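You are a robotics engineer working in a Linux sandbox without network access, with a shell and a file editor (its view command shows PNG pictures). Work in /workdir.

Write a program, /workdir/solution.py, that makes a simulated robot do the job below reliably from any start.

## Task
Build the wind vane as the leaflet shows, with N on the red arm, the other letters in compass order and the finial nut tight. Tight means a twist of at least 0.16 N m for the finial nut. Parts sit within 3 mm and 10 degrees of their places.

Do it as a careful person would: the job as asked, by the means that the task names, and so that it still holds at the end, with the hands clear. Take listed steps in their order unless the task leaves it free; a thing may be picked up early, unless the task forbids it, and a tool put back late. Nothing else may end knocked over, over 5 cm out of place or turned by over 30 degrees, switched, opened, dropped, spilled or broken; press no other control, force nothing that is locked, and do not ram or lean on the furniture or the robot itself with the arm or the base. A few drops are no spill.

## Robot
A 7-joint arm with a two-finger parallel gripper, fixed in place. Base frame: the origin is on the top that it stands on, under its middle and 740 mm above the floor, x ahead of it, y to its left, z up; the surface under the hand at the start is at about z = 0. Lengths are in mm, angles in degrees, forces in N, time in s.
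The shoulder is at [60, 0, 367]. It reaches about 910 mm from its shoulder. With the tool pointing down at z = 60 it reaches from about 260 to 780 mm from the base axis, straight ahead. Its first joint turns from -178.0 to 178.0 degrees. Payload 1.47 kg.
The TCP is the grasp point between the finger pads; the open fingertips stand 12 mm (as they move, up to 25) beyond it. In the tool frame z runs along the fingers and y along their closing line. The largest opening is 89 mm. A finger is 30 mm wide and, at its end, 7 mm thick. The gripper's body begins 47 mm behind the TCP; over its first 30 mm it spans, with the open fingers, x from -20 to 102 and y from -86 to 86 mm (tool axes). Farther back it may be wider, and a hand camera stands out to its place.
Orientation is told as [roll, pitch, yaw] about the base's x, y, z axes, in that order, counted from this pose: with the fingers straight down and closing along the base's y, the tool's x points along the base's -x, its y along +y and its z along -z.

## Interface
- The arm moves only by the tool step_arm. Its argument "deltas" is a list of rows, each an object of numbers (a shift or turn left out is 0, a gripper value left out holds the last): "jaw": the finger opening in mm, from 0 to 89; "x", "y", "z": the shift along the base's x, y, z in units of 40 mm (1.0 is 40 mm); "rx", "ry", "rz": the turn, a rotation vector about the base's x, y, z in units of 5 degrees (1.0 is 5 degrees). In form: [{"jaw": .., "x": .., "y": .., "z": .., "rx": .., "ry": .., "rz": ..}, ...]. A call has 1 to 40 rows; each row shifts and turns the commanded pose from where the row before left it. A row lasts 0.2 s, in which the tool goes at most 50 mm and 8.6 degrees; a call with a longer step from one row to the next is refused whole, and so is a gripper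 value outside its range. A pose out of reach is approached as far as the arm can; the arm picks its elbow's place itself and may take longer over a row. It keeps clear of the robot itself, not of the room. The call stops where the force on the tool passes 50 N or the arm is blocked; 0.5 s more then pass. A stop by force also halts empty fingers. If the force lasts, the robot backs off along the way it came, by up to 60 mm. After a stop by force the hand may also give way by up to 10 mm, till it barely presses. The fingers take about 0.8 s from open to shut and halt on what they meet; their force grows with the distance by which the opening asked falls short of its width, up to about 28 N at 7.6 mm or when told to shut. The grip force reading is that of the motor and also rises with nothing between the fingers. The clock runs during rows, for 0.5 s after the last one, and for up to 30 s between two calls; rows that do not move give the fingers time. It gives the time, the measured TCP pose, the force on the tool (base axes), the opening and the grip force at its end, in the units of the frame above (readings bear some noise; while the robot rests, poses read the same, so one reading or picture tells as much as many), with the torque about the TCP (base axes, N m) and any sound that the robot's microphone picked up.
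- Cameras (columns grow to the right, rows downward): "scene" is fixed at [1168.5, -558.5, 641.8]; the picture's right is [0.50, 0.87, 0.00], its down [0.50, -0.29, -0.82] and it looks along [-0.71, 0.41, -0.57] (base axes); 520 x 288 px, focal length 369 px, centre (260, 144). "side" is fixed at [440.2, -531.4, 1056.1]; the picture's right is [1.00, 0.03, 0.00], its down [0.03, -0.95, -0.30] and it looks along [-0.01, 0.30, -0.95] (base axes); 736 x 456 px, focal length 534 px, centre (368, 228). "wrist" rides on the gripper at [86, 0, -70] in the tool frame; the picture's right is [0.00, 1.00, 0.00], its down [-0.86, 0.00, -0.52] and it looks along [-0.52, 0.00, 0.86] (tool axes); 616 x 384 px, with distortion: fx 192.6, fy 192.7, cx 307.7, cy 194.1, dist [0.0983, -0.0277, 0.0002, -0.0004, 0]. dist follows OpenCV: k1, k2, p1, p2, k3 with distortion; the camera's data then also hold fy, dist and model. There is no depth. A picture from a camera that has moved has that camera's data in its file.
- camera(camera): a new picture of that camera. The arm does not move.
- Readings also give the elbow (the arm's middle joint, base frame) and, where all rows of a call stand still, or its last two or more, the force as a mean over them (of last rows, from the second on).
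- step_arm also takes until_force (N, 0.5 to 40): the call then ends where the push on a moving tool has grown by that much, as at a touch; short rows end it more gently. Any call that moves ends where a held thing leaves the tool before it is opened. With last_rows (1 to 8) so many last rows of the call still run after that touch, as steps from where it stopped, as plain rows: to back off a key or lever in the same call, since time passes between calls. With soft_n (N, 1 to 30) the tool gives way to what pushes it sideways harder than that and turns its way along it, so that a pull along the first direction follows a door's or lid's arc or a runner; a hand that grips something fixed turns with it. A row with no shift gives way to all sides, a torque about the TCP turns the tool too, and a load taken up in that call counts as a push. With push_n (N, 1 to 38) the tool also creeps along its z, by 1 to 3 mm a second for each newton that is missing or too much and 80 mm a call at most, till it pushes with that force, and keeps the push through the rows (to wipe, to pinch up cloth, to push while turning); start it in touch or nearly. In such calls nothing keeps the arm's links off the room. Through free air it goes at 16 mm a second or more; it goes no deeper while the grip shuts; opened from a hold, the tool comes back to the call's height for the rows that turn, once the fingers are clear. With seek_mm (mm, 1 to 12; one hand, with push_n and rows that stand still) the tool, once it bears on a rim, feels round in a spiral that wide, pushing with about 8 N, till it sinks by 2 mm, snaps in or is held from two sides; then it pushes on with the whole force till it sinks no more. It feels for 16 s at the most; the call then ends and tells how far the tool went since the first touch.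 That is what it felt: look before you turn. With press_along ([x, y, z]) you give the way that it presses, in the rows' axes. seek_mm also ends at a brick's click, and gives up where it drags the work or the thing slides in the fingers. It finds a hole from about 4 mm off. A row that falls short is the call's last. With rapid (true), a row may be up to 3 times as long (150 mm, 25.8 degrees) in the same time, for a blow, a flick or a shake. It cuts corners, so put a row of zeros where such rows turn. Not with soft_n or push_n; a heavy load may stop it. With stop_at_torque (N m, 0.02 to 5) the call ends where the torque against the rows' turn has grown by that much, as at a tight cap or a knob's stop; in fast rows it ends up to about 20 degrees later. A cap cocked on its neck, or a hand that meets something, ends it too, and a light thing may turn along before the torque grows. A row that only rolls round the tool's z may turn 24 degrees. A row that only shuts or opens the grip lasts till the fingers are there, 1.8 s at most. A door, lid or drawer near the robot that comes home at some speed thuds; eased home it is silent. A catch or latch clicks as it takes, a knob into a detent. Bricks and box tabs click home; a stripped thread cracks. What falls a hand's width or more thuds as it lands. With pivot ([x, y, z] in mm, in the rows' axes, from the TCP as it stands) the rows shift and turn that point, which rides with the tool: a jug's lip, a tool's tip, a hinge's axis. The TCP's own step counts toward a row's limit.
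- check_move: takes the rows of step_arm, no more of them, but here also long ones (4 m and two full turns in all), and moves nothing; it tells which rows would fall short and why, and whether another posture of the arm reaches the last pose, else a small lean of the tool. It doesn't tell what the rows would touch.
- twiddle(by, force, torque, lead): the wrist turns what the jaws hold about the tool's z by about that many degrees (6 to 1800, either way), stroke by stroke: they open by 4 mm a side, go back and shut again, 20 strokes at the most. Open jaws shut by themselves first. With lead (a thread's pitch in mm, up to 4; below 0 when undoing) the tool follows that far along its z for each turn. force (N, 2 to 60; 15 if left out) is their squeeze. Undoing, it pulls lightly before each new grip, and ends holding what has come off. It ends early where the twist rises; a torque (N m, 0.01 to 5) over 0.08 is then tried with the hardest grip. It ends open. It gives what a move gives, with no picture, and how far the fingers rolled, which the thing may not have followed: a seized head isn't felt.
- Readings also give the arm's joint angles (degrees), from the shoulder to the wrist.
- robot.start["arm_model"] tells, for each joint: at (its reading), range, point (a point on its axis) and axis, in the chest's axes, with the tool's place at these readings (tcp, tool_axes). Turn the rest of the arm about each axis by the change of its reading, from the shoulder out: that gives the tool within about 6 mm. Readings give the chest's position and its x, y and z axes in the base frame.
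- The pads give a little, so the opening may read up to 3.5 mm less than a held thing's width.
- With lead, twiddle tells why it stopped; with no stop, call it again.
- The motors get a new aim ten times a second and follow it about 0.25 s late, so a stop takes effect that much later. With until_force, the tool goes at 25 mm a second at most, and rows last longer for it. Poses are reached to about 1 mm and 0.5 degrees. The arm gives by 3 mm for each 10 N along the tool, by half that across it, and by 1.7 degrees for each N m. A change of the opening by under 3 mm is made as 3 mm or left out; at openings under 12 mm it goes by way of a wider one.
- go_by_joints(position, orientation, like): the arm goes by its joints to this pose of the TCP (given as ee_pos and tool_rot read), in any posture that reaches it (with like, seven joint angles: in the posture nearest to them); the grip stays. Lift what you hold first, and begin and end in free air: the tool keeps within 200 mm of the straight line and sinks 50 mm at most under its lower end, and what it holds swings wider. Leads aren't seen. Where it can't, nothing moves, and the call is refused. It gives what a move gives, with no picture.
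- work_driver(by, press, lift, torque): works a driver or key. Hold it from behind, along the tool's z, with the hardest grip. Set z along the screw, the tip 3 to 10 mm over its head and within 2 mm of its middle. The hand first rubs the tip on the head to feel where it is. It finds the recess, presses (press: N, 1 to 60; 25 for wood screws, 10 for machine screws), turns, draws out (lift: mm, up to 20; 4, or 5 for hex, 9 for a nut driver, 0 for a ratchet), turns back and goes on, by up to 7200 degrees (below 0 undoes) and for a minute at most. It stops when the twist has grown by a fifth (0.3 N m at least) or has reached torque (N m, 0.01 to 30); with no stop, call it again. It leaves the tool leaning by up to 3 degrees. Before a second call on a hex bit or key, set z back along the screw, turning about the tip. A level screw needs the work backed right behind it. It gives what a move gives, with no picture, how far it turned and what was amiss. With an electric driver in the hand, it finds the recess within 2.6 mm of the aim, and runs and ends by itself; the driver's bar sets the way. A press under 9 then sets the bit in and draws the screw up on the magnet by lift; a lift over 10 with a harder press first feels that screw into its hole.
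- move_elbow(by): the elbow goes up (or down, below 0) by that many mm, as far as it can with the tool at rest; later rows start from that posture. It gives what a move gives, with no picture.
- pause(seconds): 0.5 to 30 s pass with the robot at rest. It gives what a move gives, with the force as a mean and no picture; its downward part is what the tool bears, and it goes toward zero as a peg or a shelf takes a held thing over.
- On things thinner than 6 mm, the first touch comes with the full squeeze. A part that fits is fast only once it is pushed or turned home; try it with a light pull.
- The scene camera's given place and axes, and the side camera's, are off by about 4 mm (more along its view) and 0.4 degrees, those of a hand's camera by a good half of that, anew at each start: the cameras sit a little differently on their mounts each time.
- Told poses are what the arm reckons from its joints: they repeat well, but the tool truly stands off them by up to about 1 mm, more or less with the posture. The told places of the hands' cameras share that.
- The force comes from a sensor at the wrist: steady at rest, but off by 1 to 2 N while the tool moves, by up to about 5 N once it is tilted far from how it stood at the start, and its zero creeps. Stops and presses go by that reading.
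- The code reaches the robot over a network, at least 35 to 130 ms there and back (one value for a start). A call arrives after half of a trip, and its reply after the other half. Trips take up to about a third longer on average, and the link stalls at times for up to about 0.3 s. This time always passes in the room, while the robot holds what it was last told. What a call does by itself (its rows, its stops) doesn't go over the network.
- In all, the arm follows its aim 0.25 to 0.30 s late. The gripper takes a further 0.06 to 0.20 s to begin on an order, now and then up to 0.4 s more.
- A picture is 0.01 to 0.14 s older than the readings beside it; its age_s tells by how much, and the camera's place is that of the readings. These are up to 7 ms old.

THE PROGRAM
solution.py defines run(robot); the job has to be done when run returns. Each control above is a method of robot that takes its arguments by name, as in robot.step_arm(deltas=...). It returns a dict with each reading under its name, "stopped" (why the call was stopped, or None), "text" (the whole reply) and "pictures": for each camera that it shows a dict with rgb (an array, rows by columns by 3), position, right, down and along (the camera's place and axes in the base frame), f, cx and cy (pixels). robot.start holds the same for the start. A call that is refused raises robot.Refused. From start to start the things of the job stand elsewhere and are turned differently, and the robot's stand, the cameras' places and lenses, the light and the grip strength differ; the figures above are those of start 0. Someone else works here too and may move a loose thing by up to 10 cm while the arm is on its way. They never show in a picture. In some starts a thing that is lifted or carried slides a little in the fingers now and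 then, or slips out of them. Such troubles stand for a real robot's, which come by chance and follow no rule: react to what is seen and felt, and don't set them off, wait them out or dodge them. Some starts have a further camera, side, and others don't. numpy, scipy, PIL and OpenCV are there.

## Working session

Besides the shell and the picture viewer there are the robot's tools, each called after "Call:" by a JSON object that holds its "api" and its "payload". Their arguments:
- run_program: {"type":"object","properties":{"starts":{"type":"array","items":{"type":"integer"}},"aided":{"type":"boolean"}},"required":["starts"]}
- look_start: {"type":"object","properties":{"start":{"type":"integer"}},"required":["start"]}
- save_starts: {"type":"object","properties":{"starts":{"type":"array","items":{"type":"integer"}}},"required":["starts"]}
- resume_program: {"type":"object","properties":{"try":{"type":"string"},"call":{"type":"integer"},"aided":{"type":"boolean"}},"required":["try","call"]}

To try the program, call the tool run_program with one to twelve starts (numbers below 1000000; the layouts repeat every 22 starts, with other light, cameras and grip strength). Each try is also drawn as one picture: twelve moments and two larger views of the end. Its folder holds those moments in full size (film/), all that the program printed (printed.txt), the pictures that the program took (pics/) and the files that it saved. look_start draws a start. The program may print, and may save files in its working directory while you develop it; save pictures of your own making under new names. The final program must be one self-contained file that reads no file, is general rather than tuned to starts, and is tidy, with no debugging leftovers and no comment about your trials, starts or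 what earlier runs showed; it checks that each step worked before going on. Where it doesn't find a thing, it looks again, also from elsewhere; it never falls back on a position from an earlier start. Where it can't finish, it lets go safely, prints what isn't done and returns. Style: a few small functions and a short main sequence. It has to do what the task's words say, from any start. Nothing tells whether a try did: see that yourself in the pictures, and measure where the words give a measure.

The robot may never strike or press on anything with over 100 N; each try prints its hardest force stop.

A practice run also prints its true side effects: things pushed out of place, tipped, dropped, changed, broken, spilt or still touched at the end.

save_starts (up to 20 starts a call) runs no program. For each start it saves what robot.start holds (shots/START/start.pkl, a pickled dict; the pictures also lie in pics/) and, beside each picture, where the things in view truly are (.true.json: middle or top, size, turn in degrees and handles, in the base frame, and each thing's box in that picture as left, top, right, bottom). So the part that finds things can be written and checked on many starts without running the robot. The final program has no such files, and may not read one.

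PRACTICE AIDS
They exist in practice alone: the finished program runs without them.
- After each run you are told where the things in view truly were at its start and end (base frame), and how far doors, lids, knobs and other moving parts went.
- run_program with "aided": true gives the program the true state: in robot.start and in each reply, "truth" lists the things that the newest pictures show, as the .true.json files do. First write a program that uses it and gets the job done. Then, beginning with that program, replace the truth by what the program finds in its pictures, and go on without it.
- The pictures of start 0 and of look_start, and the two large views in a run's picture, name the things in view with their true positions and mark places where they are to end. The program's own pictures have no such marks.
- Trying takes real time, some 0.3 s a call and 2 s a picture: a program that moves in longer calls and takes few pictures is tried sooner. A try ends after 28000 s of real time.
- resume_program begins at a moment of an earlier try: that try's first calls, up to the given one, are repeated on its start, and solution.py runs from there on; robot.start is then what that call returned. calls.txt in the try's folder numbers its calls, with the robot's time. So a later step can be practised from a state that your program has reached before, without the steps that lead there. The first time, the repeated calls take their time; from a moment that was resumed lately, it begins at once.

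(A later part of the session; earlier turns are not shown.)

```bash
cd /workdir && cat src/30_grips.py src/35_seats.py src/40_arm.py src/45_viewpoints.py
```

```text
# ---------------------------------------------------------------- ways to hold and to move a part

# tool: its pose in the frame of the held part; aim: the same before the jaws have squared the part up.
Hold = namedtuple('Hold', 'tool aim width opening cost')
# place: where the part is let go; end: the pose that it then settles into.
Plan = namedtuple('Plan', 'hold place end')


def round_sites(height, width, depths, cost=0):
    return [(height * Z, spin(2, a) @ Y, width, depths, cost) for a in range(0, 180, 15)]


def letter_sites(width):
    return [(34 * Z, Y, 5, (14, 9, 4), 0), (10 * Z, Y, 18, (6, 4), 10), (10 * Z, X, 30, (6, 4), 15),
            *[((0, y, 14), X, 30, (3, 1.5), 35) for y in (-5.3, 5.3)],
            *[(46 * Z, X, width, (8,), 40)] * (width > 0)]


# Where a part can be pinched: middle, closing line, width, how deep the pads go (best first), cost.
SITES = {
    'N': letter_sites(28), 'E': letter_sites(25), 'W': letter_sites(0), 'S': letter_sites(25),
    'bearing': round_sites(5.2, 26, (3.5,)),
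    'hub': [*round_sites(5.2, 54, (3.5,)),
            *[(R @ (PEG_RADIUS, 0, 14), R @ Y, 6, (4, 2.5), 70) for R in spin(2, PEG_ANGLES)]],
    'scoop': [(7 * Z, Y, 15, (5, 3.5), 0), (7 * Z, Z, 14, (5, 3.5), 0), ((21, 0, 9), Z, 7.6, (4,), 20),
              *[((51.7, y, 18.9), spin(1, a) @ X, 35.6, depths, cost + abs(a)) for a in (-60, -30, 0, 12, 24, 60, 90)
                for y, depths, cost in ((-5.5, (7, 5.5, 4), 5), (-2.5, (3,), 65))]],
    'cover': round_sites(19, 19, (8, 5)) + round_sites(2, 54, (7, 3.5), 30),
    'vane': [(12 * Z, Y, 20, (8, 4), 0), (17.5 * Z, Y, 20, (4,), 25), (11 * Z, Z, 22, (6, 4), 20),
             (20 * Z, X, 20, (3.5,), 50)],
    'nut': round_sites(9, 28, (6, 4)) + round_sites(11, 28, (3,), 30),
}
FIRM, HOVER = 62, 45
FAILED_GRIPS = []


@cache
def holds(part):
    """All holds of a kind of part in which only the pads touch it, as arrays."""
    own, found = Space({part: pose()}, -np.inf), []
    for middle, across, width, depths, cost in SITES[part]:
        ahead = unit(np.cross(across, np.cross(across, Z + 1e-6 * X)))
        for sign, side, depth in product((1, -1), (0, -6, 6, -10, 10, -12.5, 12.5), depths):
            axes = np.column_stack([np.cross(sign * across, ahead), sign * across, ahead])
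            tools = pose(middle, axes @ spin(1, np.arange(0, 360, 10))) @ pose((side, 0, depth - tip(width)))
            tools = tools[own.room(tools, hand_balls(width + 3)) > 1]
            found += [(T, T, width, width + 12, cost + abs(side) + 2 * (depths[0] - depth)) for T in tools]
    return Hold(*map(np.array, zip(*found)))


def some(options, rows):
    return Hold(*[column[rows] for column in options])


def with_skewed(part, lying):
    """The holds of a part, and those that come at a thin place askew, so that the jaws turn it."""
    options = [holds(part)]
    thin = some(options[0], options[0].width < 10)
    pinch = (thin.tool @ pose(18 * Z))[:, :3, 3]
    for turn in (-36, -18, 18, 36):
        aims = pose(pinch, turn_matrix(turn * lying[2, :3])) @ shifted(thin.tool, -pinch)
        skewed = thin._replace(aim=aims, opening=thin.opening + 24, cost=thin.cost + 40 + abs(turn))
        options.append(some(skewed, Space({part: pose()}, -np.inf).room(aims, hand_balls(40)) > 2))
    return Hold(*map(np.concatenate, zip(*options)))


def lean(tools):
    return np.degrees(np.arccos(np.clip(-tools[..., 2, 2], -1, 1)))


def pose_cost(tools, width):
    """Low for a steep tool with level pads and its camera above; endless out of reach or in the bench."""
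    x, y, z, height = np.moveaxis(tools[..., 2, :], -1, 0)
    tips = height + (tip(width) - 3.5) * z - 12.5 * abs(x) - (width / 2 + 3.5) * abs(y) - 3.5
    cost = lean(tools) ** 2 / 120 + 25 * abs(y) + 30 * np.maximum(-x, 0)
    return np.where(in_reach(tools) & (lean(tools) < 72) & (tips > 1) & (lowest(tools, CAMERA) > 5), cost, np.inf)


def squeeze_cost(space, tools, options):
    """Low for holds with room for the hand, both open and shut; endless for those without."""
    cost = np.full(len(tools), np.inf)
    for width, opening in set(zip(options.width, options.opening)):
        rows = np.flatnonzero((options.width == width) & (options.opening == opening))
        for shape, least in ((BODY, 5), (hand_balls(width), 1), (hand_balls(opening), 1)):
            room = space.room(tools[rows], shape)
            rows, room = rows[room > least], room[room > least]
        cost[rows] = 5 * np.maximum(5 - room, 0)
    return cost


def swept(path):
    return np.array([tool for A, B in zip(path, path[1:]) for tool in between(A, B, 8, 8)])


def passable(space, hold, path):
    """Whether the open hand and the arm can follow a path."""
    return space.room(swept(path), hand_balls(hold.opening)).min() > 1 and len(space.ways(*path)[0]) > 0


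def on_top(name, T):
    """A part's pose for planning: raised where it seems to reach into the bench."""
    return shifted(T, max(-0.6 - apply(T, surface(name))[:, 2].min(), 0) * Z)


def pick_path(space, name, hold, lying):
    """The way to a hold and on with the part: straight up, or else out from under something. None without one."""
    tool, load = lying @ hold.aim, load_balls(name, inverse(hold.aim))
    lifted, eased = shifted(tool, 14 * Z), shifted(tool, 3 * Z)
    lifts = [(lifted, shifted(tool, HOVER * Z)), (lifted, backed(lifted, HOVER)), (eased, backed(eased, HOVER))]
    lifts += [(eased, shifted(eased, aside), shifted(tool, aside + HOVER * Z))
              for aside in spin(2, range(0, 360, 45)) @ (60 * X)]
    lifts.sort(key=lambda lift: max(-0.5 - space.room(swept(lift), load).min(), 0))
    paths = [(backed(tool, HOVER), tool, *lift) for lift in lifts[:3]]
    return next((path for path in paths if passable(space, hold, path)), None)


def place_path(tool, drop):
    return shifted(tool, drop * Z), tool, backed(tool, HOVER)


def usable(space, options, lying):
    """The holds that the hand has room for where the part lies."""
    options = some(options, np.isfinite(pose_cost(lying @ options.aim, options.width)))
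    tools = lying @ options.aim
    cost = options.cost + pose_cost(tools, options.width) + squeeze_cost(space, tools, options)
    for failed in FAILED_GRIPS if len(tools) else ():
        cost += 60 * alike(failed, tools, 10, 15)
    return some(options._replace(cost=cost), np.isfinite(cost))


def plans(things, name, options, drop, places, ends, extra=0):
    """Plans that the arm can manage, one for each end and the best first. A part not among the things is in hand."""
    space, lying = Space(without(things, name)), on_top(name, things[name]) if name in things else None
    options = options if lying is None else usable(space, options, lying)
    pickable = cache(lambda row: lying is None or pick_path(space, name, some(options, row), lying))
    cost = np.array([options.cost + pose_cost(place @ options.tool, options.width) for place in places]).T + extra
    for _ in range(8):
        rows, spots = np.nonzero(np.isfinite(cost))
        cheapest = np.argsort(cost[rows, spots])[:1500]
        rows, spots = rows[cheapest], spots[cheapest]
        tools = places[spots] @ options.tool[rows]
        total, cost[rows, spots] = cost[rows, spots] + squeeze_cost(space, tools, some(options, rows)), np.inf
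        while np.isfinite(total).any():
            i = total.argmin()
            hold, spot = some(options, rows[i]), spots[i]
            kin = alike(hold.aim, options.aim, 7, 5)
            if not pickable(rows[i]):
                kin &= (len(kin) > 200) | (np.arange(len(kin)) == rows[i])
                cost[kin] = total[kin[rows]] = np.inf
            elif not passable(space, hold, place_path(tools[i], drop)):
                cost[kin, spot] = total[kin[rows] & (spots == spot)] = np.inf
            else:
                yield Plan(hold, places[spot], ends[spot])
                same = (ends == ends[spot]).all((1, 2))
                cost[:, same] = total[same[spots]] = np.inf


# ---------------------------------------------------------------- where the parts go

STEPS = ['N', 'E', 'W', 'S', 'bearing', 'hub', 'scoop 1', 'scoop 2', 'scoop 3', 'cover', 'vane', 'nut']
HEIGHTS = {'bearing': 50, 'hub': 60, 'cover': 82, 'vane': 112, 'nut': 134}
TURNS = {**dict.fromkeys('NES', [0]), 'W': [0, 180], 'hub': [0, 120, 240], 'vane': [0]}
TILTS = {'bearing': [45], 'hub': [40, 60], 'cover': [40, 60], 'nut': [20]}
SIDES = {'hub': 90, 'cover': 125, 'nut': 90}
THREAD, FORK, NUT_TORQUE, NUT_LEAD = 12, 13, 0.21, 1.5
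# A part may slide down in the fingers by SAG, so it is carried to a LOFT above its place.
SAG, LOFT = 25, 35
BENCH = (-500, 540), (-240, 390)


def carrier(name):
    return 'hub' if kind(name) == 'scoop' else 'cross'


def seats(things, name):
    """The poses in which a part may end, as the leaflet shows it."""
    if kind(name) == 'scoop':
        pegs = things['hub'] @ yawed(PEG_ANGLES) @ pose((PEG_RADIUS, 0, 8))
        others = np.array(list(without(things, name).values()))
        return np.array([peg for peg in pegs if gap(peg, others)[0].min() > 10])
    at = (*np.multiply(TABS[name], TAB_RADIUS), ARM_TOP) if name in TABS else HEIGHTS[name] * Z
    return things['cross'] @ pose(at, spin(2, TURNS.get(name, range(0, 360, 30))))


def sits(things, name):
    """Whether a part stands on its seat; the hub and what it carries may have turned about the mast."""
    T = inverse(things['cross']) @ things[name]
    if name in TABS:
        return alike(things[name], seats(things, name), 3, 10).any()
    place = (PEG_RADIUS, HEIGHTS['hub'] + 8) if carrier(name) == 'hub' else (0, HEIGHTS[name])
    return norm(np.subtract((norm(T[:2, 3]), T[2, 3]), place)) < 3 and T[2, 2] > np.cos(np.radians(10))


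def on_mast(things, name):
    T = inverse(things['cross']) @ things[name]
    return norm(T[:2, 3]) < 4 and T[2, 2] > np.cos(np.radians(15))


def centred(things, name):
    """A part's pose set right on the mast, turned as it is."""
    yaw = heading((inverse(things['cross']) @ things[name])[:3, 0])
    return things['cross'] @ pose(HEIGHTS[name] * Z, spin(2, yaw))


def distance(T, name, U, other):
    return cKDTree(apply(T, surface(name))).query(apply(U, surface(other)))[0].min()


def entry(name):
    """How far above its seat a part first meets its tab, its peg or the mast."""
    return MAST_TOP - HEIGHTS[name] if name in HEIGHTS else 11.5


def direct_plan(things, name):
    """A plan that takes a part from where it lies onto its seat; bearing and nut only need starting."""
    options, places, drop = holds(kind(name)), seats(things, name), entry(name)
    camera_below = np.maximum(-options.tool[:, 2, 0], 0)
    options = some(options._replace(cost=options.cost + 80 * camera_below), options.cost < FIRM)
    if name in ('bearing', 'nut'):
        places, drop = shifted(places, (drop - 3) * Z), 3
    if name == 'nut':
        options = some(options, (options.tool[:, 2, 2] < -0.999) & (norm(options.tool[:, :2, 3], axis=1) < 0.1))
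    return next(plans(things, name, options, drop + LOFT, places, places), None)


def free_spots(things, name, near):
    """A few clear places on the bench, within easy reach and well back from its edge."""
    grid = patch(pose(), (-480, 480), (-130, 190), 20).reshape(-1, 3)
    spots = apply(things['cross'], grid) * (1, 1, 0)
    room = Space(without(things, name)).tree.query(spots)[0] - min(bounds(name)[1], 90)
    cost = abs(norm(spots, axis=1) - 500) + 6 * np.maximum(60 - room, 0) + 0.2 * norm(spots - near, axis=1)
    cost = np.where(norm(grid, axis=1) > 170, cost + 2 * np.maximum(-70 - grid[:, 1], 0), np.inf)
    chosen = []
    for _ in range(3):
        chosen.append(spots[cost.argmin()])
        cost[norm(spots - chosen[-1], axis=1) < 120] = np.inf
    return chosen


def attitudes(part):
    """Ways to right a part on the bench: the turn and the height in which it is let go, and their cost."""
    if part == 'scoop':
        turns = [(spin(0, -roll) @ spin(2, pitch), abs(roll - 90) + abs(pitch))
                 for roll, pitch in [*product([90], (0, 40, -40, 65, -65)), *product((45, 135, 0), [0])]]
    else:
        turns = [(np.eye(3), 0)] + [(spin(0, tilt) @ spin(2, a), 20 + tilt)
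                                    for tilt in TILTS.get(part, ()) for a in range(0, 360, 30)]
    return [(R, height, cost + 8 * height) for height in (0, 6) for R, cost in turns]


def bench_plans(things, name, options, lying, count):
    """Plans that set a part down within easy reach, so many of each sort: righted, on its side, and as it lies."""
    def laid(R, height):
        return pose(height * Z - (*(R @ bounds(name)[0])[:2], (surface(name) @ R[2]).min()), R)

    spots = np.vstack([pose(spot, spin(2, range(0, 360, 30))) for spot in free_spots(things, name, lying[:3, 3])])
    upturned = name in SIDES and lying[2, 2] < -0.65
    on_side = [(spin(0, SIDES[name]) @ spin(2, a), 0, 0) for a in range(0, 360, 60) if upturned]
    for ways in filter(None, (attitudes(kind(name)), on_side, [(lying[:3, :3], 0, 0)])):
        places = spots[:, None] @ [laid(R, height) for R, height, _ in ways]
        costs = [cost for _, _, cost in ways] + RANDOM.uniform(0, 15, (len(spots), 1))
        ends = np.repeat(places[:, 0], len(ways), 0)
        yield from islice(plans(things, name, options, LOFT, places.reshape(-1, 4, 4), ends, costs.ravel()), count)


def staging_plan(things, name, onward=direct_plan):
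    """A plan that sets a part down so that onward, if given, finds a plan from there."""
    options, count = with_skewed(kind(name), things[name]), 14 if onward is direct_plan else 5
    for plan in bench_plans(things, name, options, things[name], count):
        if not onward or onward({**things, name: plan.end}, name):
            return plan


def parking_plan(things, name, hold, lying):
    """A plan that sets the held part down."""
    return next(bench_plans(things, name, Hold(*map(np.array, zip(hold))), lying, 1), None)


# ---------------------------------------------------------------- driving the arm

def told_pose(reply):
    return pose(reply['ee_pos'], Rotation.from_euler('xyz', reply['tool_rot'], degrees=True).as_matrix() @ DOWN)


class Arm:
    """The arm with its newest readings, which are corrected by the offsets of its joints."""

    def __init__(self, robot):
        self.robot, self.offsets, self.knocks = robot, np.zeros(7), 0
        self.note(robot.start)
        self.zero, self.span = self.force, self.opening

    def note(self, reply):
        """Takes the readings of a reply and tells why its call was stopped, if it was."""
        self.tool = warp(reply['joint angles'], self.offsets) @ told_pose(reply)
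        self.joints = reply['joint angles'] + self.offsets
        self.opening, self.force = reply['gripper_width'], np.array(reply['wrist_force'])
        self.reply = reply
        return reply['stopped']

    def rows(self, goal, step):
        count = min(len(between(self.tool, goal, step, 6)), 40)
        change = np.r_[(goal - self.tool)[:3, 3] / 40, turn_between(self.tool, goal) / 5] / count
        return [dict(zip(('x', 'y', 'z', 'rx', 'ry', 'rz'), change.tolist()))] * count

    def move(self, goal, step=20, **options):
        """Goes straight to a pose."""
        return self.note(self.robot.step_arm(deltas=self.rows(goal, step), **options))

    def nudge(self, *shifts):
        """Shifts the aim a little, step by step, and rests, so that the force reads true."""
        rows = [dict(zip('xyz', np.divide(shift, 40).tolist())) for shift in shifts]
        return self.note(self.robot.step_arm(deltas=rows + [{}, {}]))

    def tare(self):
        """Rests, and takes the force and the opening as those to compare later readings with."""
        self.nudge()
        self.zero, self.span = self.force, self.opening

    def push(self):
        return self.force - self.zero

    def circle(self, radius):
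        angles = np.linspace(0, 2 * np.pi, 11)
        ring = radius * np.column_stack([np.cos(angles), np.sin(angles), 0 * angles])
        return self.nudge(*np.diff([0 * Z, *ring, 0 * Z], axis=0))

    def orbit(self, centre, degrees):
        """Goes gently round an upright axis."""
        count = int(abs(degrees) / 2) + 1
        return self.note(self.robot.step_arm(deltas=[{'rz': float(degrees) / 5 / count}] * count, until_force=3,
                                             pivot=((centre - self.tool[:3, 3]) * (1, 1, 0)).tolist()))

    def jaws(self, opening):
        return self.note(self.robot.step_arm(deltas=[{'jaw': float(min(opening, 89))}]))

    def empty(self):
        return self.opening < 2

    def slipped(self):
        """Whether the jaws have shut further since the tare: on nothing, or on something else, such as the mast."""
        return self.empty() or self.opening < self.span - 5

    def holds(self, hold):
        return abs(self.opening - hold.width) < min(4, hold.width / 2)

    def hop(self, q):
        """Goes by the joints to a posture nearby, and tells whether the robot took that posture."""
        goal = frames(q - self.offsets)[6]
        angles = Rotation.from_matrix(goal[:3, :3] @ DOWN).as_euler('xyz', degrees=True)
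        try:
            reply = self.robot.go_by_joints(position=goal[:3, 3].tolist(), orientation=angles.tolist(),
                                            like=(q - self.offsets).tolist())
        except self.robot.Refused:
            if abs(self.joints - q).max() < 30:
                REFUSED_POSTURES.append(q)
            return False
        if stop := self.note(reply):
            self.knocks += 'left the tool' not in stop
            raise Trouble(stop)
        return (gap(frames(self.joints), frames(q))[1] < [60] * 2 + [18] * 5).all()

    def travel(self, space, shape, *path, floor=50, peril=no_peril):
        """Goes round everything to the start of a path, in a posture that can follow it."""
        if self.knocks > 2:
            raise Trouble('something unseen is in the way of the arm')
        for stride in (45, 35, 25, 20, 15, 10):
            nodes = route(space, shape, self.joints, *space.ways(*path, clear=9), floor, peril)
            if all(self.hop(q) for a, b in zip(nodes, nodes[1:]) for q in joint_steps(a, b, stride)):
                return
        raise Trouble('the robot refuses every way')


def viewpoints(space, arm, mount, target, way, distance, floor):
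    """Tool poses from which the hand camera sees a target from about that way and distance, the best first."""
    count = 3000
    ways = unit(unit(way) + RANDOM.normal(0, 0.9, (count, 3)) * RANDOM.random((count, 1)))
    farther = 1 + 0.9 * RANDOM.random(count) ** 2
    right = unit(np.cross(ways, RANDOM.normal(size=(count, 3))))
    axes = np.stack([right, np.cross(right, ways), -ways], -1) @ spin(0, RANDOM.uniform(-22, -4, count))
    eyes = target + ways * distance * farther[:, None]
    tools = pose(eyes, axes) @ inverse(mount)
    cost = np.degrees(np.arccos(ways @ unit(way))) + 70 * (farther - 1) + lean(tools) ** 2 / 150
    cost += 0.06 * gap(tools, arm.tool)[1]
    hand = hand_balls(round(arm.opening))
    rows = np.flatnonzero(in_reach(tools) & (ways[:, 2] > 0.3) & (lowest(tools, hand) > floor + 15))
    rows = rows[np.argsort(cost[rows])[:600]]
    rows = rows[space.room(tools[rows], hand) > 15]
    sight = np.linspace(eyes[rows], target + 50 * ways[rows], 16)
    rows = rows[space.tree.query(sight, distance_upper_bound=8)[0].min(0) > 7]
    found = []
    for i in rows:
        q, awkward = space.ways(tools[i])
        if len(q):
            found.append((cost[i] + 0.08 * (norm(q - arm.joints, axis=1) + awkward).min(), i))
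        if len(found) == 6:
            break
    return [tools[i] for _, i in sorted(found)]
```

```bash
cd /workdir && cat src/50_fit.py src/55_search.py
```

```text
# ---------------------------------------------------------------- fitting models to pictures

Match = namedtuple('Match', 'points pull miss weight support')
# offsets: of the joints' readings; error: in how the camera sits; clarity: how plainly its pictures show edges.
Calibration = namedtuple('Calibration', 'offsets error clarity', defaults=(np.zeros(7), pose(), 1))


def hand_pieces(opening):
    side, end = opening / 2, tip(opening)
    finger = [box((-17, 17), (side, side + 8), (end - 45, end + 1)),
              box((-13, 13), (side + 2, side + 15), (end - 45, end - 9)),
              np.vstack([box((-20, 20), (side + 2, side + 20), [end - 26]),
                         box((-20, 20), (8, 0.7 * side + 62), [-60])])]
    return [*finger, *[piece * (1, -1, 1) for piece in finger], box((-40, 40), (-60, 60), (-160, -45))]


@cache
def faces(part, opening=0):
    """The planes of each piece of a model."""
    return [np.unique(ConvexHull(piece).equations.round(4), axis=0)
            for piece in (hand_pieces(opening) if part == 'hand' else PIECES[part])]


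@cache
def edges(part):
    """Short stretches of a model's edges: middle, span and the normals of the faces on both sides."""
    spacing, rows = max(1.5, np.median(np.ptp(np.vstack(PIECES[part]), axis=0)) / 50), []
    for piece in PIECES[part]:
        hull = ConvexHull(piece)
        for i, k in product(range(len(hull.simplices)), range(3)):
            normals = hull.equations[[i, hull.neighbors[i, k]], :3]
            if i < hull.neighbors[i, k] and normals[0] @ normals[1] < 0.9999:
                a, b = piece[np.delete(hull.simplices[i], k)]
                count = int(norm(b - a) / spacing) + 1
                rows += [(a + (t + 0.5) / count * (b - a), (b - a) / count, *normals) for t in range(count)]
    rows = np.array(rows)
    for planes, (out, back) in product(faces(part), ((2, 3), (3, 2))):
        beside = rows[:, 0] + 0.5 * rows[:, out] - 0.15 * rows[:, back]
        rows = rows[(beside @ planes[:, :3].T + planes[:, 3]).max(1) > 0]
    return rows


def covered(points, eye, T, pieces):
    """Which points a thing at pose T hides from the eye."""
    hidden, ends = np.zeros(len(points), bool), apply(inverse(T), np.vstack([points, eye]))
    for planes in pieces:
        heights = ends @ planes[:, :3].T + planes[:, 3] + 0.3
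        near, far = heights[:-1], heights[-1]
        t = near / (near - far + 1e-9)
        enter = np.where(near > 0, np.where(far > 0, 2, t), 0).max(1)
        hidden |= enter < np.where((near <= 0) & (far > 0), t, 1).min(1)
    return hidden


def camera_pose(picture):
    return pose(picture['position'], np.column_stack([picture[axis] for axis in ('right', 'down', 'along')]))


class View:
    """A picture of the hand camera, freed of its distortion."""
    ZOOM = 1.5

    def __init__(self, picture, readings, calibration):
        K = np.array([[picture['f'], 0, picture['cx'] - 0.5], [0, picture['fy'], picture['cy'] - 0.5], [0, 0, 1]])
        self.size = np.multiply(picture['rgb'].shape[1::-1], self.ZOOM).astype(int)
        self.focal, self.centre = self.ZOOM * picture['f'], self.ZOOM * K[:2, 2]
        lens = np.column_stack([self.focal * X, self.focal * Y, (*self.centre, 1)])
        maps = cv2.initUndistortRectifyMap(K, np.array(picture['dist']), None, lens, self.size, cv2.CV_32FC1)
        self.rgb = cv2.remap(picture['rgb'], *maps, cv2.INTER_CUBIC, borderMode=cv2.BORDER_REPLICATE)
        self.valid = cv2.erode(cv2.remap(np.ones(picture['rgb'].shape[:2], np.uint8), *maps, cv2.INTER_NEAREST),
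                               np.ones((7, 7)), borderValue=0)
        self.joints, self.opening = np.array(readings['joint angles']), readings['gripper_width']
        self.told = told_pose(readings), camera_pose(picture)
        self.correct(calibration)

    def correct(self, calibration):
        self.tool, self.camera = warp(self.joints, calibration.offsets) @ self.told @ [pose(), calibration.error]
        self.clarity = calibration.clarity

    @cached_property
    def slopes(self):
        return [cv2.Scharr(self.rgb, cv2.CV_16S, *way) for way in ((1, 0), (0, 1))]

    @cached_property
    def masks(self):
        """For each colour its pixels, packed as bits; the teal of the bench sets the white balance."""
        logs = np.log(np.float32(self.rgb) + 8)
        some = logs[::4, ::4][self.valid[::4, ::4] > 0]
        teal = (some[:, 1:] - some[:, :1]).min(1) > 0.1
        red, green, blue = cv2.split(logs - np.median(some[teal] if teal.any() else some, 0))
        redness = red - green - 0.42
        strength, hue = cv2.cartToPolar(redness, green - blue - 0.05, angleInDegrees=True)
        tints = np.dstack([(hue + 90) % 360 - 90, strength, green, redness])
        return {colour: np.packbits(cv2.inRange(tints, *zip(*limits))) for colour, limits in TINTS.items()}

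    @cached_property
    def bench(self):
        """The pixels within the outline of the bench top."""
        teal = cv2.morphologyEx(self.coloured(['teal']) * self.valid, cv2.MORPH_OPEN, np.ones((5, 5)))
        blobs = [blob for blob in cv2.findContours(teal, cv2.RETR_EXTERNAL, cv2.CHAIN_APPROX_SIMPLE)[0]
                 if cv2.contourArea(blob) > 2000]
        return cv2.fillConvexPoly(teal, cv2.convexHull(np.vstack(blobs)), 1) > 0 if blobs else teal > 0

    def coloured(self, colours):
        bits = np.bitwise_or.reduce([self.masks[colour] for colour in colours])
        return np.unpackbits(bits, count=self.valid.size).reshape(self.valid.shape) > 0

    def project(self, points):
        local = apply(inverse(self.camera), points)
        return self.focal * local[..., :2] / np.maximum(local[..., 2:], 1) + self.centre

    def sees(self, points, things):
        """Which points are in the picture and not hidden."""
        seen, eye = sample(self.valid, self.project(points)[None])[0] > 0, self.camera[:3, 3]
        seen[seen] = ~covered(points[seen], eye, self.tool, faces('hand', round(self.opening)))
        for name, T in things.items():
            middle, radius = bounds(name)
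            rays, line = points[seen] - eye, apply(T, middle[None])[0] - eye
            near = np.flatnonzero(seen)[norm(np.cross(unit(rays), line), axis=1) < radius]
            if len(near):
                seen[near] = ~covered(points[near], eye, T, faces(kind(name)))
        return seen

    def outline(self, name, T, things):
        """The stretches of a thing's edges that show in the picture."""
        rows = edges(kind(name))
        facing = np.einsum('nk,njk->nj', unit(apply(inverse(T), self.camera[None, :3, 3]) - rows[:, 0]), rows[:, 2:])
        rim = (facing[:, 0] > 0) != (facing[:, 1] > 0)
        crease = (facing.min(1) > 0.1) & ((rows[:, 2] * rows[:, 3]).sum(1) < 0.8)
        rows = rows[rim | crease]
        return rows[self.sees(apply(T, rows[:, 0]), {**things, name: T})]

    def match(self, rows, T, reach):
        """Looks across each stretch, within reach (pixels), for the edge in the picture."""
        points = apply(T, rows[:, 0])
        at = self.project(points)
        span = self.project(apply(T, rows[:, 0] + rows[:, 1])) - at
        along, steps = unit(span), np.arange(-int(2 * reach) - 2, int(2 * reach) + 3)
        across = along[:, ::-1] * (1, -1)
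        probes = at[:, None] + steps[:, None] * across[:, None]
        slope = np.stack([sample(image, probes) for image in self.slopes], -1) / 32
        height, slant = [norm(np.einsum('nsck,nk->nsc', slope, way), axis=2) for way in (across, along)]
        before, peak, after = height[:, :-2], height[:, 1:-1], height[:, 2:]
        miss = steps[1:-1] + 0.5 * (after - before) / np.maximum(2 * peak - before - after, 1e-6)
        clear = np.maximum(peak - slant[:, 1:-1], 0) * (peak >= np.maximum(before, after))
        worth = clear / (clear + 6) * np.exp(-0.5 * np.minimum(miss / reach, 9) ** 2)
        edge = np.arange(len(rows)), worth.argmax(1)
        local = apply(inverse(self.camera), points)
        pull = np.column_stack([across, -(across * local[:, :2]).sum(1) / local[:, 2]]) * self.focal / local[:, 2:]
        return Match(points, pull @ self.camera[:3, :3].T, miss[edge].clip(-50, 50), worth[edge], norm(span, axis=1))


def sample(image, at):
    if not at.size:
        return np.zeros(at.shape[:2] + image.shape[2:])
    return cv2.remap(image, np.float32(at), None, cv2.INTER_LINEAR)


@cache
def bounds(name):
    """Middle and radius of a ball round a thing."""
    corners = np.vstack(PIECES[kind(name)])
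    middle = (corners.min(0) + corners.max(0)) / 2
    return middle, norm(corners - middle, axis=1).max()


def middle_of(name, T):
    return apply(T, bounds(name)[0][None])[0]


def levers(points, pull, about):
    """How a shift (mm) and a turn (degrees) about a point move the edges across the picture."""
    return np.hstack([pull, np.radians(np.cross(points - about, pull))])


def twisted(T, twist, about):
    return pose(about + twist[:3], turn_matrix(twist[3:])) @ shifted(T, -about)


def fit(views, name, T, things, doubt, reach, axes=np.eye(3), about=None):
    """Fits a thing's edges to the pictures. doubt: how far shift and turn may be off, for each of the axes.

    Returns the pose and the share of its outline that the pictures bear out."""
    start, about, twist = T, middle_of(name, T) if about is None else about, np.zeros(6)
    scale = np.kron(np.eye(2), axes) / doubt
    stiffness = scale @ scale.T
    for turn, width in enumerate(np.geomspace(reach, 1.1, 9)):
        if turn % 3 == 0:
            outlines = [view.outline(name, T, things) for view in views]
        found = Match(*map(np.concatenate, zip(*[view.match(rows, T, width) for view, rows in zip(views, outlines)])))
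        J, weight = levers(found.points, found.pull, about + twist[:3]), found.weight * found.support / (4 * width ** 2)
        twist += np.linalg.solve(J.T * weight @ J + stiffness, J.T * weight @ found.miss - stiffness @ twist)
        T = twisted(start, twist, about)
    return T, found.weight @ found.support / (found.support.sum() + 20) / views[0].clarity


def calibrate(views, name, T, things):
    """Calibrates arm and camera by pictures of one upright thing. Returns its pose and the calibration."""
    start, about, twist = T, middle_of(name, T), np.zeros(19)
    stiffness = np.diag(np.power([10, 10, 0.3, 0.05, 0.05, 5, 3, 3, 6, 0.4, 0.4, 0.4, *[0.2] * 7], -2.))
    for width in np.geomspace(9, 1.1, 18):
        normal, pull = stiffness.copy(), -stiffness @ twist
        for view in views:
            found = view.match(view.outline(name, T, things), T, width)
            camera, *joints = [-levers(found.points, found.pull, A[:3, 3]) @ np.kron(np.eye(2), A[:3, :3])
                               for A in (view.camera, *frames(view.joints))]
            J = np.column_stack([levers(found.points, found.pull, middle_of(name, T)), camera,
                                 *[joint[:, 5 - i % 2] for i, joint in enumerate(joints)]])
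            weight = found.weight * found.support / (4 * width ** 2)
            normal, pull = normal + J.T * weight @ J, pull + J.T * weight @ found.miss
        twist += np.linalg.solve(normal, pull)
        T = twisted(start, twist[:6], about)
        calibration = Calibration(twist[12:], pose(twist[6:9], turn_matrix(twist[9:12])))
        for view in views:
            view.correct(calibration)
    return T, calibration._replace(clarity=min(fit(views, name, T, things, [0.1] * 6, 1.2)[1] / 0.6, 1.1))


# ---------------------------------------------------------------- finding things by colour and shape

Guess = namedtuple('Guess', 'score name pose')

# Limits of hue (degrees), strength, lightness and redness (logs of ratios).
ANY = (-999, 999)
TINTS = {
    'teal': ((135, 225), (0.32, 9), (-1.2, 9), ANY),
    'red': ((-15, 32), (0.5, 9), ANY, ANY),
    'orange': ((28, 76), ANY, (-9, 0.3), (0.48, 9)),
    'copper': ((28, 86), (0.25, 9), (-9, 0.3), (0.12, 9)),
    'gold': ((70, 105), (0.5, 9), ANY, (-9, 0.48)),
    'wood': ((42, 95), (0.2, 1.5), (-1.2, 9), (-9, 0.48)),
    'white': (ANY, (0, 0.25), (-0.55, 9), ANY),
    'paper': (ANY, (0, 0.25), (0.1, 9), ANY),
    'grey': (ANY, (0, 0.3), (-1.6, 0.4), ANY),
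    'black': (ANY, (0, 0.5), (-9, -0.5), (-0.42, 9)),
    'dark': (ANY, (0, 0.7), (-9, -1.2), ANY),
    'seal': ((-25, 42), (0.13, 1.3), (-1.1, 0.6), ANY)}
COLOURS = {
    **dict.fromkeys('ESW', ['white']), **dict.fromkeys(('board', 'rest'), ['wood']),
    'N': ['red'], 'bearing': ['seal'], 'hub': ['grey'], 'scoop': ['orange'], 'cover': ['black', 'dark'],
    'vane': ['copper'], 'nut': ['gold'], 'cross': ['black', 'grey', 'red'], 'leaflet': ['paper']}
# Turns that leave a thing's silhouette much the same.
TWINS = {**dict.fromkeys(('N', 'E', 'S', 'board', 'rest'), yawed([180])), 'cover': [pose(4.5 * Z, DOWN)],
         'hub': [*yawed(range(15, 120, 15)), *yawed(range(0, 120, 30)) @ pose(8 * Z, DOWN)],
         'scoop': pose(7 * Z, turn_matrix(np.outer(range(45, 360, 45), unit(np.array([52, 0, 12]))))) @ pose(-7 * Z)}
STANDING, LYING, LEANING = range(3)
UPRIGHT, TUMBLED = (5, 5, 0.2, 0.1, 0.1, 10), (5, 5, 5, 10, 10, 10)


def best(guesses):
    return max(guesses, key=lambda found: found.score)


def grown(mask):
    return cv2.dilate(np.uint8(mask), np.ones((5, 5))) > 0


def silhouette(view, pieces, T):
    mask = np.zeros_like(view.valid)
    for piece in pieces:
        points = apply(T, np.linspace(piece[:, None], piece, 12).reshape(-1, 3) if len(piece) == 8 else piece)
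        points = points[(points - view.camera[:3, 3]) @ view.camera[:3, 2] > 10]
        if len(points):
            cv2.fillConvexPoly(mask, cv2.convexHull(view.project(points).clip(-9999, 9999).astype(np.int32)), 1)
    return grown(mask)


def evidence(view, colours, things):
    """Per pixel: how much it speaks for a further thing of these colours, and whether it tells anything."""
    sought = grown(view.coloured(colours)) & ~view.coloured(['teal'])
    telling = (view.valid > 0) & ~silhouette(view, hand_pieces(view.opening), view.tool)
    if colours != ['paper']:
        telling &= view.bench | ~sought
    for name, T in things.items():
        if name in ('easel', 'stand'):
            telling &= ~silhouette(view, PIECES[name], T)
        elif kind(name) != 'walls':
            telling &= ~(silhouette(view, PIECES[kind(name)], T) & grown(view.coloured(COLOURS[kind(name)])) & sought)
    return cv2.GaussianBlur(np.float32(np.dstack([np.where(sought, 1, -1) * telling, telling])), (0, 0), 1.2)


def votes(views, maps, points):
    """The mean vote for each row of points; near views count most, and blind ones a little."""
    vote = weight = 0
    for view, image in zip(views, maps):
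        nearness = 1 / ((points[:, :1] - view.camera[:3, 3]) ** 2).sum((1, 2))
        ayes, telling = sample(image, view.project(points)).mean(1).T
        vote, weight = vote + nearness * ayes, weight + nearness * (telling + 0.8 / len(views))
    return vote / weight * (1 + 0.8 / len(views))


@cache
def marks(part):
    """Points spread over a thing that show its colour."""
    margin = 0.96 * edges('leaflet')[:, 0] + 0.04 * SHEET.mean(0)
    points = {'bearing': lathe((8.2, 10), sides=70), 'leaflet': margin}.get(part, surface(part))
    chosen, far = [], np.full(len(points), np.inf)
    for _ in range(70):
        chosen.append(points[far.argmax()])
        far = np.minimum(far, norm(points - chosen[-1], axis=1))
    return np.array(chosen)


def likeness(views, maps, part, poses):
    """How well the silhouette of a thing lies on its colour, from -1 to 1."""
    points = apply(poses, marks(part))
    return votes(views, maps, points) - 0.03 * np.maximum(-1 - points[..., 2].min(1), 0)


@cache
def stances(part, manner):
    """Poses in which a thing stands, lies or leans on the bench."""
    corners = np.vstack(PIECES[part])
    if manner == STANDING:
        return pose()[None]
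    if manner == LEANING:
        turns = turn_matrix(RANDOM.uniform(-140, 140, (3000, 3)))
        return pose(-(corners @ turns[:, 2].T).min(0)[:, None] * Z, turns)
    planes, middle = ConvexHull(corners).equations, surface(part).mean(0)
    feet = middle - planes[:, :3] * (planes @ (*middle, 1))[:, None]
    stable = planes[(feet @ planes[:, :3].T + planes[:, 3]).max(1) < 0.3]
    turns = [Rotation.align_vectors([-Z], [down])[0].as_matrix() for down in stable[:, :3]]
    lying = pose(-stable[:, 3:] * Z, np.array(turns))
    rolled = pose(9 * Z, spin(0, RANDOM.uniform(0, 360, len(lying)))) @ pose(-7 * Z)
    return np.vstack([lying, rolled]) if part == 'scoop' else lying


def climb(views, maps, part, spots, manner):
    """Tries many poses at some spots and improves the best of them at random."""
    count, (middle, radius) = 1500 if manner == STANDING else 6000, bounds(part)
    poses = yawed(RANDOM.uniform(0, 360, count)) @ RANDOM.choice(stances(part, manner), count)
    shifts = RANDOM.choice(spots, count) - apply(poses, RANDOM.choice(marks(part), (count, 1)))[:, 0]
    shifts[:, 2] = RANDOM.choice([0, 0, 12], count) * (part in SITES)
    poses = shifted(poses, shifts)
    scores = likeness(views, maps, part, poses)
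    spread = np.multiply((1, 1, 0.5 * manner, manner, 0.7 * manner, 2), np.repeat((2 + radius / 12, 7), 3))
    for keep, scale in zip(np.geomspace(count / 50, 8, 11).astype(int), np.geomspace(1.3, 0.1, 11)):
        poses, twists = poses[np.argsort(-scores)[:keep]], RANDOM.normal(0, scale, (keep, 20, 6)) * spread
        twists[:, 0], about = 0, apply(poses, middle[None])
        turns = turn_matrix(twists[..., 3:].reshape(-1, 3)).reshape(keep, 20, 3, 3)
        tried = pose(about + twists[..., :3], turns) @ shifted(poses[:, None], -about)
        scores = likeness(views, maps, part, tried.reshape(-1, 4, 4)).reshape(keep, 20)
        poses, scores = tried[np.arange(keep), scores.argmax(1)], scores.max(1)
    kept = []
    for T in poses[np.argsort(-scores)]:
        if all(np.greater(gap(T, other), (8, 25)).any() for other in kept):
            kept.append(T)
    return kept if manner == LEANING else kept[:3]


def judged(views, maps, name, T, things, manner):
    """Fits a rough pose to the edges and scores it; lying and leaning poses start a little behind."""
    if name == 'bearing' and T[2, 2] < -0.5:
        T = T @ pose(10 * Z, DOWN)
    T, share = fit(views, name, T, things, UPRIGHT if manner == STANDING else TUMBLED, 4 + bounds(name)[1] / 30)
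    return Guess(share + 0.4 * likeness(views, maps, kind(name), T[None])[0] - 0.06 * manner, name, T)


def guess(views, maps, names, things, spots):
    """Guesses at what is at some spots: standing at first, then lying and, where that half fits, leaning."""
    part, guesses = kind(names[0]), []
    stages = [(STANDING, -1, 0.8)] * (part != 'scoop')
    stages += [(LYING, -1, 0.8), *[(LEANING, 0.3, 0.7)] * 5] * (part in SITES)
    for manner, least, enough in stages:
        if least < max([found.score for found in guesses], default=0) < enough:
            for name in names:
                poses = climb(views, maps, kind(name), spots, manner)
                poses += [poses[0] @ turn for turn in TWINS.get(kind(name), ())]
                poses += [best(guesses).pose] if manner == LEANING else []
                guesses += [judged(views, maps, name, T, things, manner) for T in poses]
    return guesses


def clearest(views, maps, spot):
    """The four views that show a spot best, and their maps."""
    def blur(view, image):
        telling = sample(image, view.project(spot[None, None]))[0, 0, 1] + 0.3 * view.sees(spot[None], {})[0]
        return norm(view.camera[:3, 3] - spot) / (telling + 0.01)

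    return zip(*sorted(zip(views, maps), key=lambda pair: blur(*pair))[:4])


def search(views, names, things, area, tries):
    """Guesses, the best first, at the likeliest places of an area, for things of one colour."""
    maps = [evidence(view, COLOURS[kind(names[0])], things) for view in views]
    layers = [[votes(views, maps, row[:, None] + height * Z) for row in area] for height in (8, 20)]
    hot = np.max(layers, 0).clip(0, 1) ** 2 * (norm(area, axis=2) < FARTHEST)
    radius, guesses = bounds(names[0])[1], []
    for _ in range(tries):
        heat = cv2.GaussianBlur(hot, (0, 0), radius / 4 / norm(area[0, 1] - area[0, 0]))
        seed = area.reshape(-1, 3)[heat.argmax()]
        spots = area[(hot > 0.1) & (norm(area - seed, axis=2) < radius)]
        if not len(spots):
            break
        guesses += guess(*clearest(views, maps, seed), names, things, spots)
        hot[norm(area - seed, axis=2) < 0.7 * radius] = 0
    return sorted(guesses, key=lambda found: -found.score)


def guess_cross(views, things, area):
    """Tries every pose in an area for the cross: four arms with bare bench between them, the one along y red."""
    poses = pose(area.reshape(-1, 3), spin(2, range(0, 360, 9))[:, None])
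    line = box((-6, 6), range(50, 120, 12), [ARM_TOP])
    maps = [[evidence(view, colours, things) for view in views] for colours in (COLOURS['cross'], ['red'])]
    arm, red = [np.array([votes(views, images, apply(row, line)) for row in poses]) for images in maps]
    arms = sum(np.roll(arm, turn, 0) for turn in (0, 10, 20, 30))
    scores = (2 * arms - np.roll(arms, 5, 0) + 3 * red) / 12
    found = judged(views, maps[0], 'cross', np.vstack(poses)[scores.argmax()], things, STANDING)
    return found._replace(score=(found.score + scores.max()) / 2)


def patch(T, xs, ys, spacing=4):
    """A grid of points on the bench."""
    x, y = np.meshgrid(np.arange(*xs, spacing), np.arange(*ys, spacing))
    return apply(T, np.dstack([x, y, 0 * x])) * (1, 1, 0)


LOOKALIKES = [[['board'], ['rest']], [['N'], ['vane'], ['nut'], ['scoop 1', 'scoop 2', 'scoop 3']],
              [['E', 'S', 'W'], ['hub'], ['cover']], [['bearing']]]


def discover(views, wanted, things, area, spare=1, least=0.45):
    """Searches an area for some things, those of strong colours first; returns the poses of those found."""
    found = {}
    for group in LOOKALIKES:
        guesses, known = [], {**things, **found}
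        group = [[name for name in names if name in wanted] for names in group]
        for names in filter(None, group):
            guesses += search(views, sorted(set(map(kind, names))), known, area, sum(map(len, group)) + spare)
        for score, part, T in sorted(guesses, key=lambda candidate: -candidate.score):
            names = [name for name in wanted if kind(name) == part and name not in found]
            if names and score > least and not any(overlap(part, T, *other) for other in found.items()):
                found[names[0]] = T
    return found


def overlap(name, T, other, U):
    """Whether two things would take up the same room."""
    points = apply(inverse(U) @ T, surface(name))
    inside = [(points @ planes[:, :3].T + planes[:, 3]).max(1) < 1 for planes in faces(kind(other))]
    return np.any(inside, 0).mean() > (0.25 if kind(other) not in SITES else 0.08)
```

```bash
cd /workdir && cat src/60_scene.py
```

```text
# ---------------------------------------------------------------- keeping track of the bench

ABOVE_ALL, ABOVE_PARTS, ABOVE_BENCH = 285, 110, 50
ALL_SIDES = (-135, -45, 45, 135)
SHIFTED, NEARLY = (3, 3, 0.7, 0.1, 0.1, 2), (1.5, 1.5, 0.7, 1, 1, 3)
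MOVABLE, BORNE_OUT, PLAIN = ('board', 'rest', *STEPS), 0.4, 0.65


class Scene:
    """Where the things are, as the hand camera has seen them."""

    def __init__(self, arm):
        self.arm, self.things, self.seated, self.last_seen = arm, {'stand': pose()}, [], {}
        self.mount = inverse(arm.tool) @ camera_pose(arm.reply['pictures']['wrist'])
        self.calibration, self.surveyed = Calibration(), False

    def put(self, name, T):
        """Notes where a thing is; what is seated on it goes along."""
        for other in self.seated:
            if carrier(other) == name:
                self.put(other, T @ inverse(self.things[name]) @ self.things[other])
        self.things[name] = T
        self.last_seen.pop(name, None)

    def lose(self, name, near):
        self.things.pop(name, None)
        self.last_seen[name] = near * (1, 1, 0)
        self.seated = [other for other in self.seated if other != name]
        for rider in [other for other in self.seated if carrier(other) == name]:
            self.lose(rider, near)

    def loose(self):
        return [name for name in STEPS if name not in self.seated]

    def missing(self):
        return [name for name in MOVABLE if name not in self.things]

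    def picture(self):
        return View(self.arm.robot.camera(camera='wrist')['pictures']['wrist'], self.arm.reply, self.calibration)

    def look(self, targets, ways, distance, floor):
        """Pictures of some targets, each from its way, as far as the arm can get there."""
        space, views = Space(self.things), []
        for target, way in zip(*np.broadcast_arrays(targets, ways)):
            for tool in viewpoints(space, self.arm, self.mount, target, way, distance, floor)[:3]:
                with suppress(Trouble):
                    self.arm.travel(space, hand_balls(round(self.arm.opening)), tool, floor=floor)
                    views.append(self.picture())
                    break
        if not views:
            raise Trouble('the camera cannot get there')
        return views

    def look_round(self, target, distance, sides=(-100, 0, 100), floor=ABOVE_BENCH):
        return self.look(target, spin(2, heading(-target) + np.array(sides)) @ (0.8 * X + Z), distance, floor)

    def look_over_bench(self):
        spots = [(x, y, 0) for y in (130, -120) for x in np.sign(y) * np.array([330, 110, -110, -330])]
        ways = [Z - 0.25 * np.sign(y) * Y for _, y, _ in spots]
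        cross = self.things['cross']
        return self.look(apply(cross, np.array(spots)), ways @ cross[:3, :3].T, 250, ABOVE_PARTS)

    def refit(self, views, name, doubt, reach=4, axes=np.eye(3)):
        """Fits a thing to new pictures, and tells whether they bear it out."""
        T, share = fit(views, name, self.things[name], without(self.things, name), doubt, reach, axes)
        if share > BORNE_OUT:
            self.put(name, T)
        return share > BORNE_OUT

    def find_cross(self):
        """Looks down from high up, ever wider, till the cross is plainly seen."""
        views = []
        for sides in ((-50, 0, 50), (25, -25), (-95, 95)):
            ways = spin(2, sides) @ X
            views += self.look(SHOULDER * X + 380 * ways, Z - 0.15 * ways, 400, ABOVE_ALL)
            found = guess_cross(views, {'stand': pose()}, patch(pose(), (100, 800), (-600, 600), 10))
            if found.score > PLAIN:
                self.put('cross', found.pose)
                return views
        raise Trouble('the cross is not to be seen')

    def find_leaflet(self, views):
        """Tries every pose for the leaflet, which stands on an easel beyond the red arm."""
        maps = [evidence(view, COLOURS['leaflet'], {}) for view in views]
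        spots = box(range(-300, 301, 15), range(200, 421, 10), [0])
        poses = self.things['cross'] @ pose(spots, spin(2, range(-45, 46, 5))[:, None])
        inside, outside = marks('leaflet'), 1.1 * marks('leaflet') - 0.1 * SHEET.mean(0)
        scores = [votes(views, maps, apply(row, inside)) - votes(views, maps, apply(row, outside)) for row in poses]
        likeliest = np.vstack(poses)[np.argsort(-np.ravel(scores))[:24:2]]
        found = best(judged(views, maps, 'leaflet', T, {}, STANDING) for T in likeliest)
        if found.score < 0.5:
            raise Trouble('the leaflet is not to be seen')
        self.put('easel', found.pose)

    def survey(self):
        """Finds the cross, the leaflet and the parts, and learns how the camera sits on the hand."""
        self.arm.move(shifted(self.arm.tool, max(ABOVE_ALL + 60 - self.arm.tool[2, 3], 0) * Z))
        self.arm.jaws(0)
        self.things.update({f'walls {turn}': yawed(turn) @ pose(450 * X) for turn in (-45, 0, 45)})
        views = self.find_cross()
        cross = self.things['cross']
        self.things = {'stand': pose(), 'cross': cross, 'walls': cross}
        views += self.look(apply(cross, box((-120, 120), [300], [80])), cross[:3, :3] @ (Z - 0.6 * Y), 380, ABOVE_ALL)
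        self.find_leaflet(views)
        views += self.look_over_bench()
        views += self.look_round(cross[:3, 3] + 40 * Z, 220, ALL_SIDES, ABOVE_PARTS)
        self.things['cross'], calibration = calibrate(views, 'cross', cross, self.things)
        if calibration.clarity < 0.5:
            raise Trouble('the pictures of the cross do not agree')
        self.calibration, self.arm.offsets = calibration, calibration.offsets
        self.arm.tare()
        self.put('easel', fit(views, 'leaflet', self.things['easel'], {}, UPRIGHT, 8)[0])
        self.things.update(discover(views, self.missing(), self.things, patch(cross, *BENCH)))
        self.surveyed = True

    def bare(self, views, name):
        """In what share of a thing's place the pictures show the bare bench."""
        points, bare = apply(self.things[name], marks(kind(name))), []
        for view in views:
            mask = view.coloured(['teal', 'wood']) & ~grown(view.coloured(COLOURS[kind(name)]))
            bare += list(sample(np.float32(mask), view.project(points[view.sees(points, self.things)])[None])[0])
        return np.mean(bare) if len(bare) > 25 else 0

    def come_off(self, views, name):
        """Whether a seated part is plainly missing from the pictures.

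        The bearing sits fast, and so does what has the next part on the mast over it; a lost one may be there."""
        over = next((other for other in STEPS[STEPS.index(name) + 1:] if other in HEIGHTS), None)
        if name == 'bearing' or name not in TABS and over in (*self.seated, *self.missing()):
            return False
        T, others = self.things[name], without(self.things, name)
        shown = sum(len(view.outline(name, T, others)) for view in views)
        return shown > 100 and fit(views, name, T, others, NEARLY, 4)[1] < BORNE_OUT / 2

    def forget_moved(self, views):
        for name in MOVABLE:
            if name in self.things and self.bare(views, name) > 0.6:
                self.lose(name, middle_of(name, self.things[name]))

    def find_on_cross(self, name):
        """Looks whether a part has got onto its seat, or hangs on the mast above it."""
        top = entry(name) if name in HEIGHTS else 0
        heights = {0, *range(top, 0 if name == 'bearing' else max(top - 20, 0), -4)}
        places = [shifted(seat, height * Z) for height in heights for seat in seats(self.things, name)[:3]]
        views = self.review(middle_of(name, shifted(places[0], top / 2 * Z)))
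        maps = [evidence(view, COLOURS[kind(name)], self.things) for view in views]
        found = best(judged(views, maps, name, T, self.things, LYING) for T in places)
        if found.score > 0.6:
            self.put(name, found.pose)
        return name in self.things

    def find_again(self, name):
        """Searches for a thing round the place where it was last, and then all over the bench."""
        if name in self.last_seen:
            near = self.last_seen.pop(name)
            views = self.look_round(near, 260, floor=ABOVE_PARTS)
            self.forget_moved(views)
            area = patch(pose(near), (-220, 220), (-220, 220))
            self.things.update(discover(views, self.missing(), self.things, area, 1, 0.6))
        if name not in self.things:
            views = self.look_over_bench()
            self.forget_moved(views)
            area = patch(self.things['cross'], *BENCH)
            self.things.update(discover(views, self.missing(), self.things, area, 3, 0.38))
        return name in self.things

    def best_guess(self, views, name):
        """What lies about where a loose part was, and just how."""
        T, radius, others = self.things[name], bounds(name)[1] + 10, without(self.things, name)
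        kin = {kind(other) for other in self.loose() if COLOURS[kind(other)] == COLOURS[kind(name)]}
        maps = [evidence(view, COLOURS[kind(name)], others) for view in views]
        guesses = search(views, sorted(kin), others, patch(pose(middle_of(name, T)), *[(-radius, radius)] * 2, 3), 1)
        return best(guesses + [judged(views, maps, kind(name), T, others, manner) for manner in (STANDING, LYING)])

    def inspect(self, name):
        """Looks closely at a loose part, to learn just how it lies and whether its neighbours have moved."""
        middle = middle_of(name, self.things[name])
        views = self.look_round(middle, 150 + bounds(name)[1] / 3)
        score, part, T = self.best_guess(views, name)
        if score < 0.5:
            self.lose(name, middle)
            raise Trouble('it is not where it was')
        if part != kind(name):
            self.things.update({name: self.things[part]} if part in self.things else {}, **{part: T})
            raise Trouble(f'that was {part}')
        self.put(name, T)
        self.forget_moved(views)
        for other in self.neighbours(name, 70):
            if overlap(name, T, other, self.things[other]):
                self.lose(other, middle)
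            elif not self.refit(views, other, NEARLY):
                score, part, U = self.best_guess(views, other)
                if score > 0.6 and part == kind(other):
                    self.put(other, U)
        for other in set(self.last_seen) & set(self.missing()):
            self.find_again(other)

    def neighbours(self, name, within, T=None):
        """The loose parts near a part, or near a pose T of it, the nearest first."""
        gaps = {other: distance(self.things[name] if T is None else T, name, self.things[other], other)
                for other in self.loose() if other != name and other in self.things}
        return [other for other in sorted(gaps, key=gaps.get) if gaps[other] < within]

    def follow_cross(self):
        """Searches for the cross round the place where it stood."""
        cross = self.things['cross']
        views = self.look_round(cross[:3, 3], 330, floor=2 * ABOVE_PARTS)
        found = guess_cross(views, without(self.things, 'cross', *self.seated), patch(cross, *[(-160, 160)] * 2, 8))
        if found.score > PLAIN:
            self.put('cross', found.pose)

    def follow_spin(self, views, name, riders):
        """Finds how far a part has turned on the mast, by its edges and by the colour of what rides on it."""
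        self.put(name, centred(self.things, name))
        T, others = self.things[name], without(self.things, name, *riders)
        maps = [evidence(view, COLOURS[kind(riders[0])], others) for view in views if riders]

        def colour(turned):
            scores = [likeness(views, maps, kind(rider), turned @ inverse(T) @ self.things[rider]) for rider in riders]
            return sum(scores, np.zeros(len(turned)))

        turned = T @ yawed(np.arange(-60, 60, 1.5) * (1 if name == 'hub' else 3))
        fits = [fit(views, name, U, without(self.things, name), (0.5, 0.5, 0.5, 0.3, 0.3, 4), 5)
                for U in (turned[colour(turned).argmax()], *turned[::8])]
        self.put(name, max(fits, key=lambda found: found[1] + 0.3 * colour(found[0][None])[0])[0])

    def follow_carrier(self, view, name, T, place):
        """Fits what is to carry the held part (at pose T) to one picture; a level one tells little of depth."""
        sight = unit(place[:3, 3] - view.camera[:3, 3])
        axes, along = spin(2, heading(sight)), 0.1 + 0.9 * sight[2] ** 4
        self.things[name] = T
        borne_out = self.refit([view], 'cross', (3 * along, *SHIFTED[1:]), 4, axes)
        moved = not borne_out and self.bare([view], 'cross') > 0.25
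        if carrier(name) == 'hub':
            self.put('hub', centred(self.things, 'hub'))
            self.refit([view], 'hub', (0.7 * along, 0.7, 0.5, 0.3, 0.3, 5), 4, axes)
        del self.things[name]
        if moved:
            raise Trouble('the cross has moved')

    def review(self, target, sides=(-55, 55)):
        """Looks at what is built so far, which may have shifted or turned. Returns the pictures."""
        views = self.look_round(target, 170, sides)
        if not self.refit(views, 'cross', SHIFTED, 6):
            self.follow_cross()
        if 'hub' in self.seated:
            self.follow_spin(views, 'hub', [name for name in self.seated if carrier(name) == 'hub'])
        if 'vane' in self.seated:
            self.follow_spin(views, 'vane', ['vane'])
        for name in self.seated[::-1]:
            if self.come_off(views, name):
                self.lose(name, self.things[name][:3, 3])
        self.forget_moved(views)
        return views

    def confirm(self, name, seat):
        """Looks whether a part has come to sit on its seat; from other sides too, if that is not plain."""
        self.things[name] = seat
        self.seated.append(name)
        for sides in ((-55, 55), (-125, 0, 125)):
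            views = self.review(middle_of(name, seat), sides)
            if name in self.seated and self.refit(views, name, (2, 2, 3, 3, 3, 5), 5) and sits(self.things, name):
                return
        self.lose(name, seat[:3, 3])
        raise Trouble('it does not sit on its seat')

    def check_all(self):
        """Looks from high above and from all sides whether the parts are still on."""
        self.forget_moved(self.look_round(self.things['cross'][:3, 3] + 60 * Z, 260, ALL_SIDES, 2 * ABOVE_PARTS))
```

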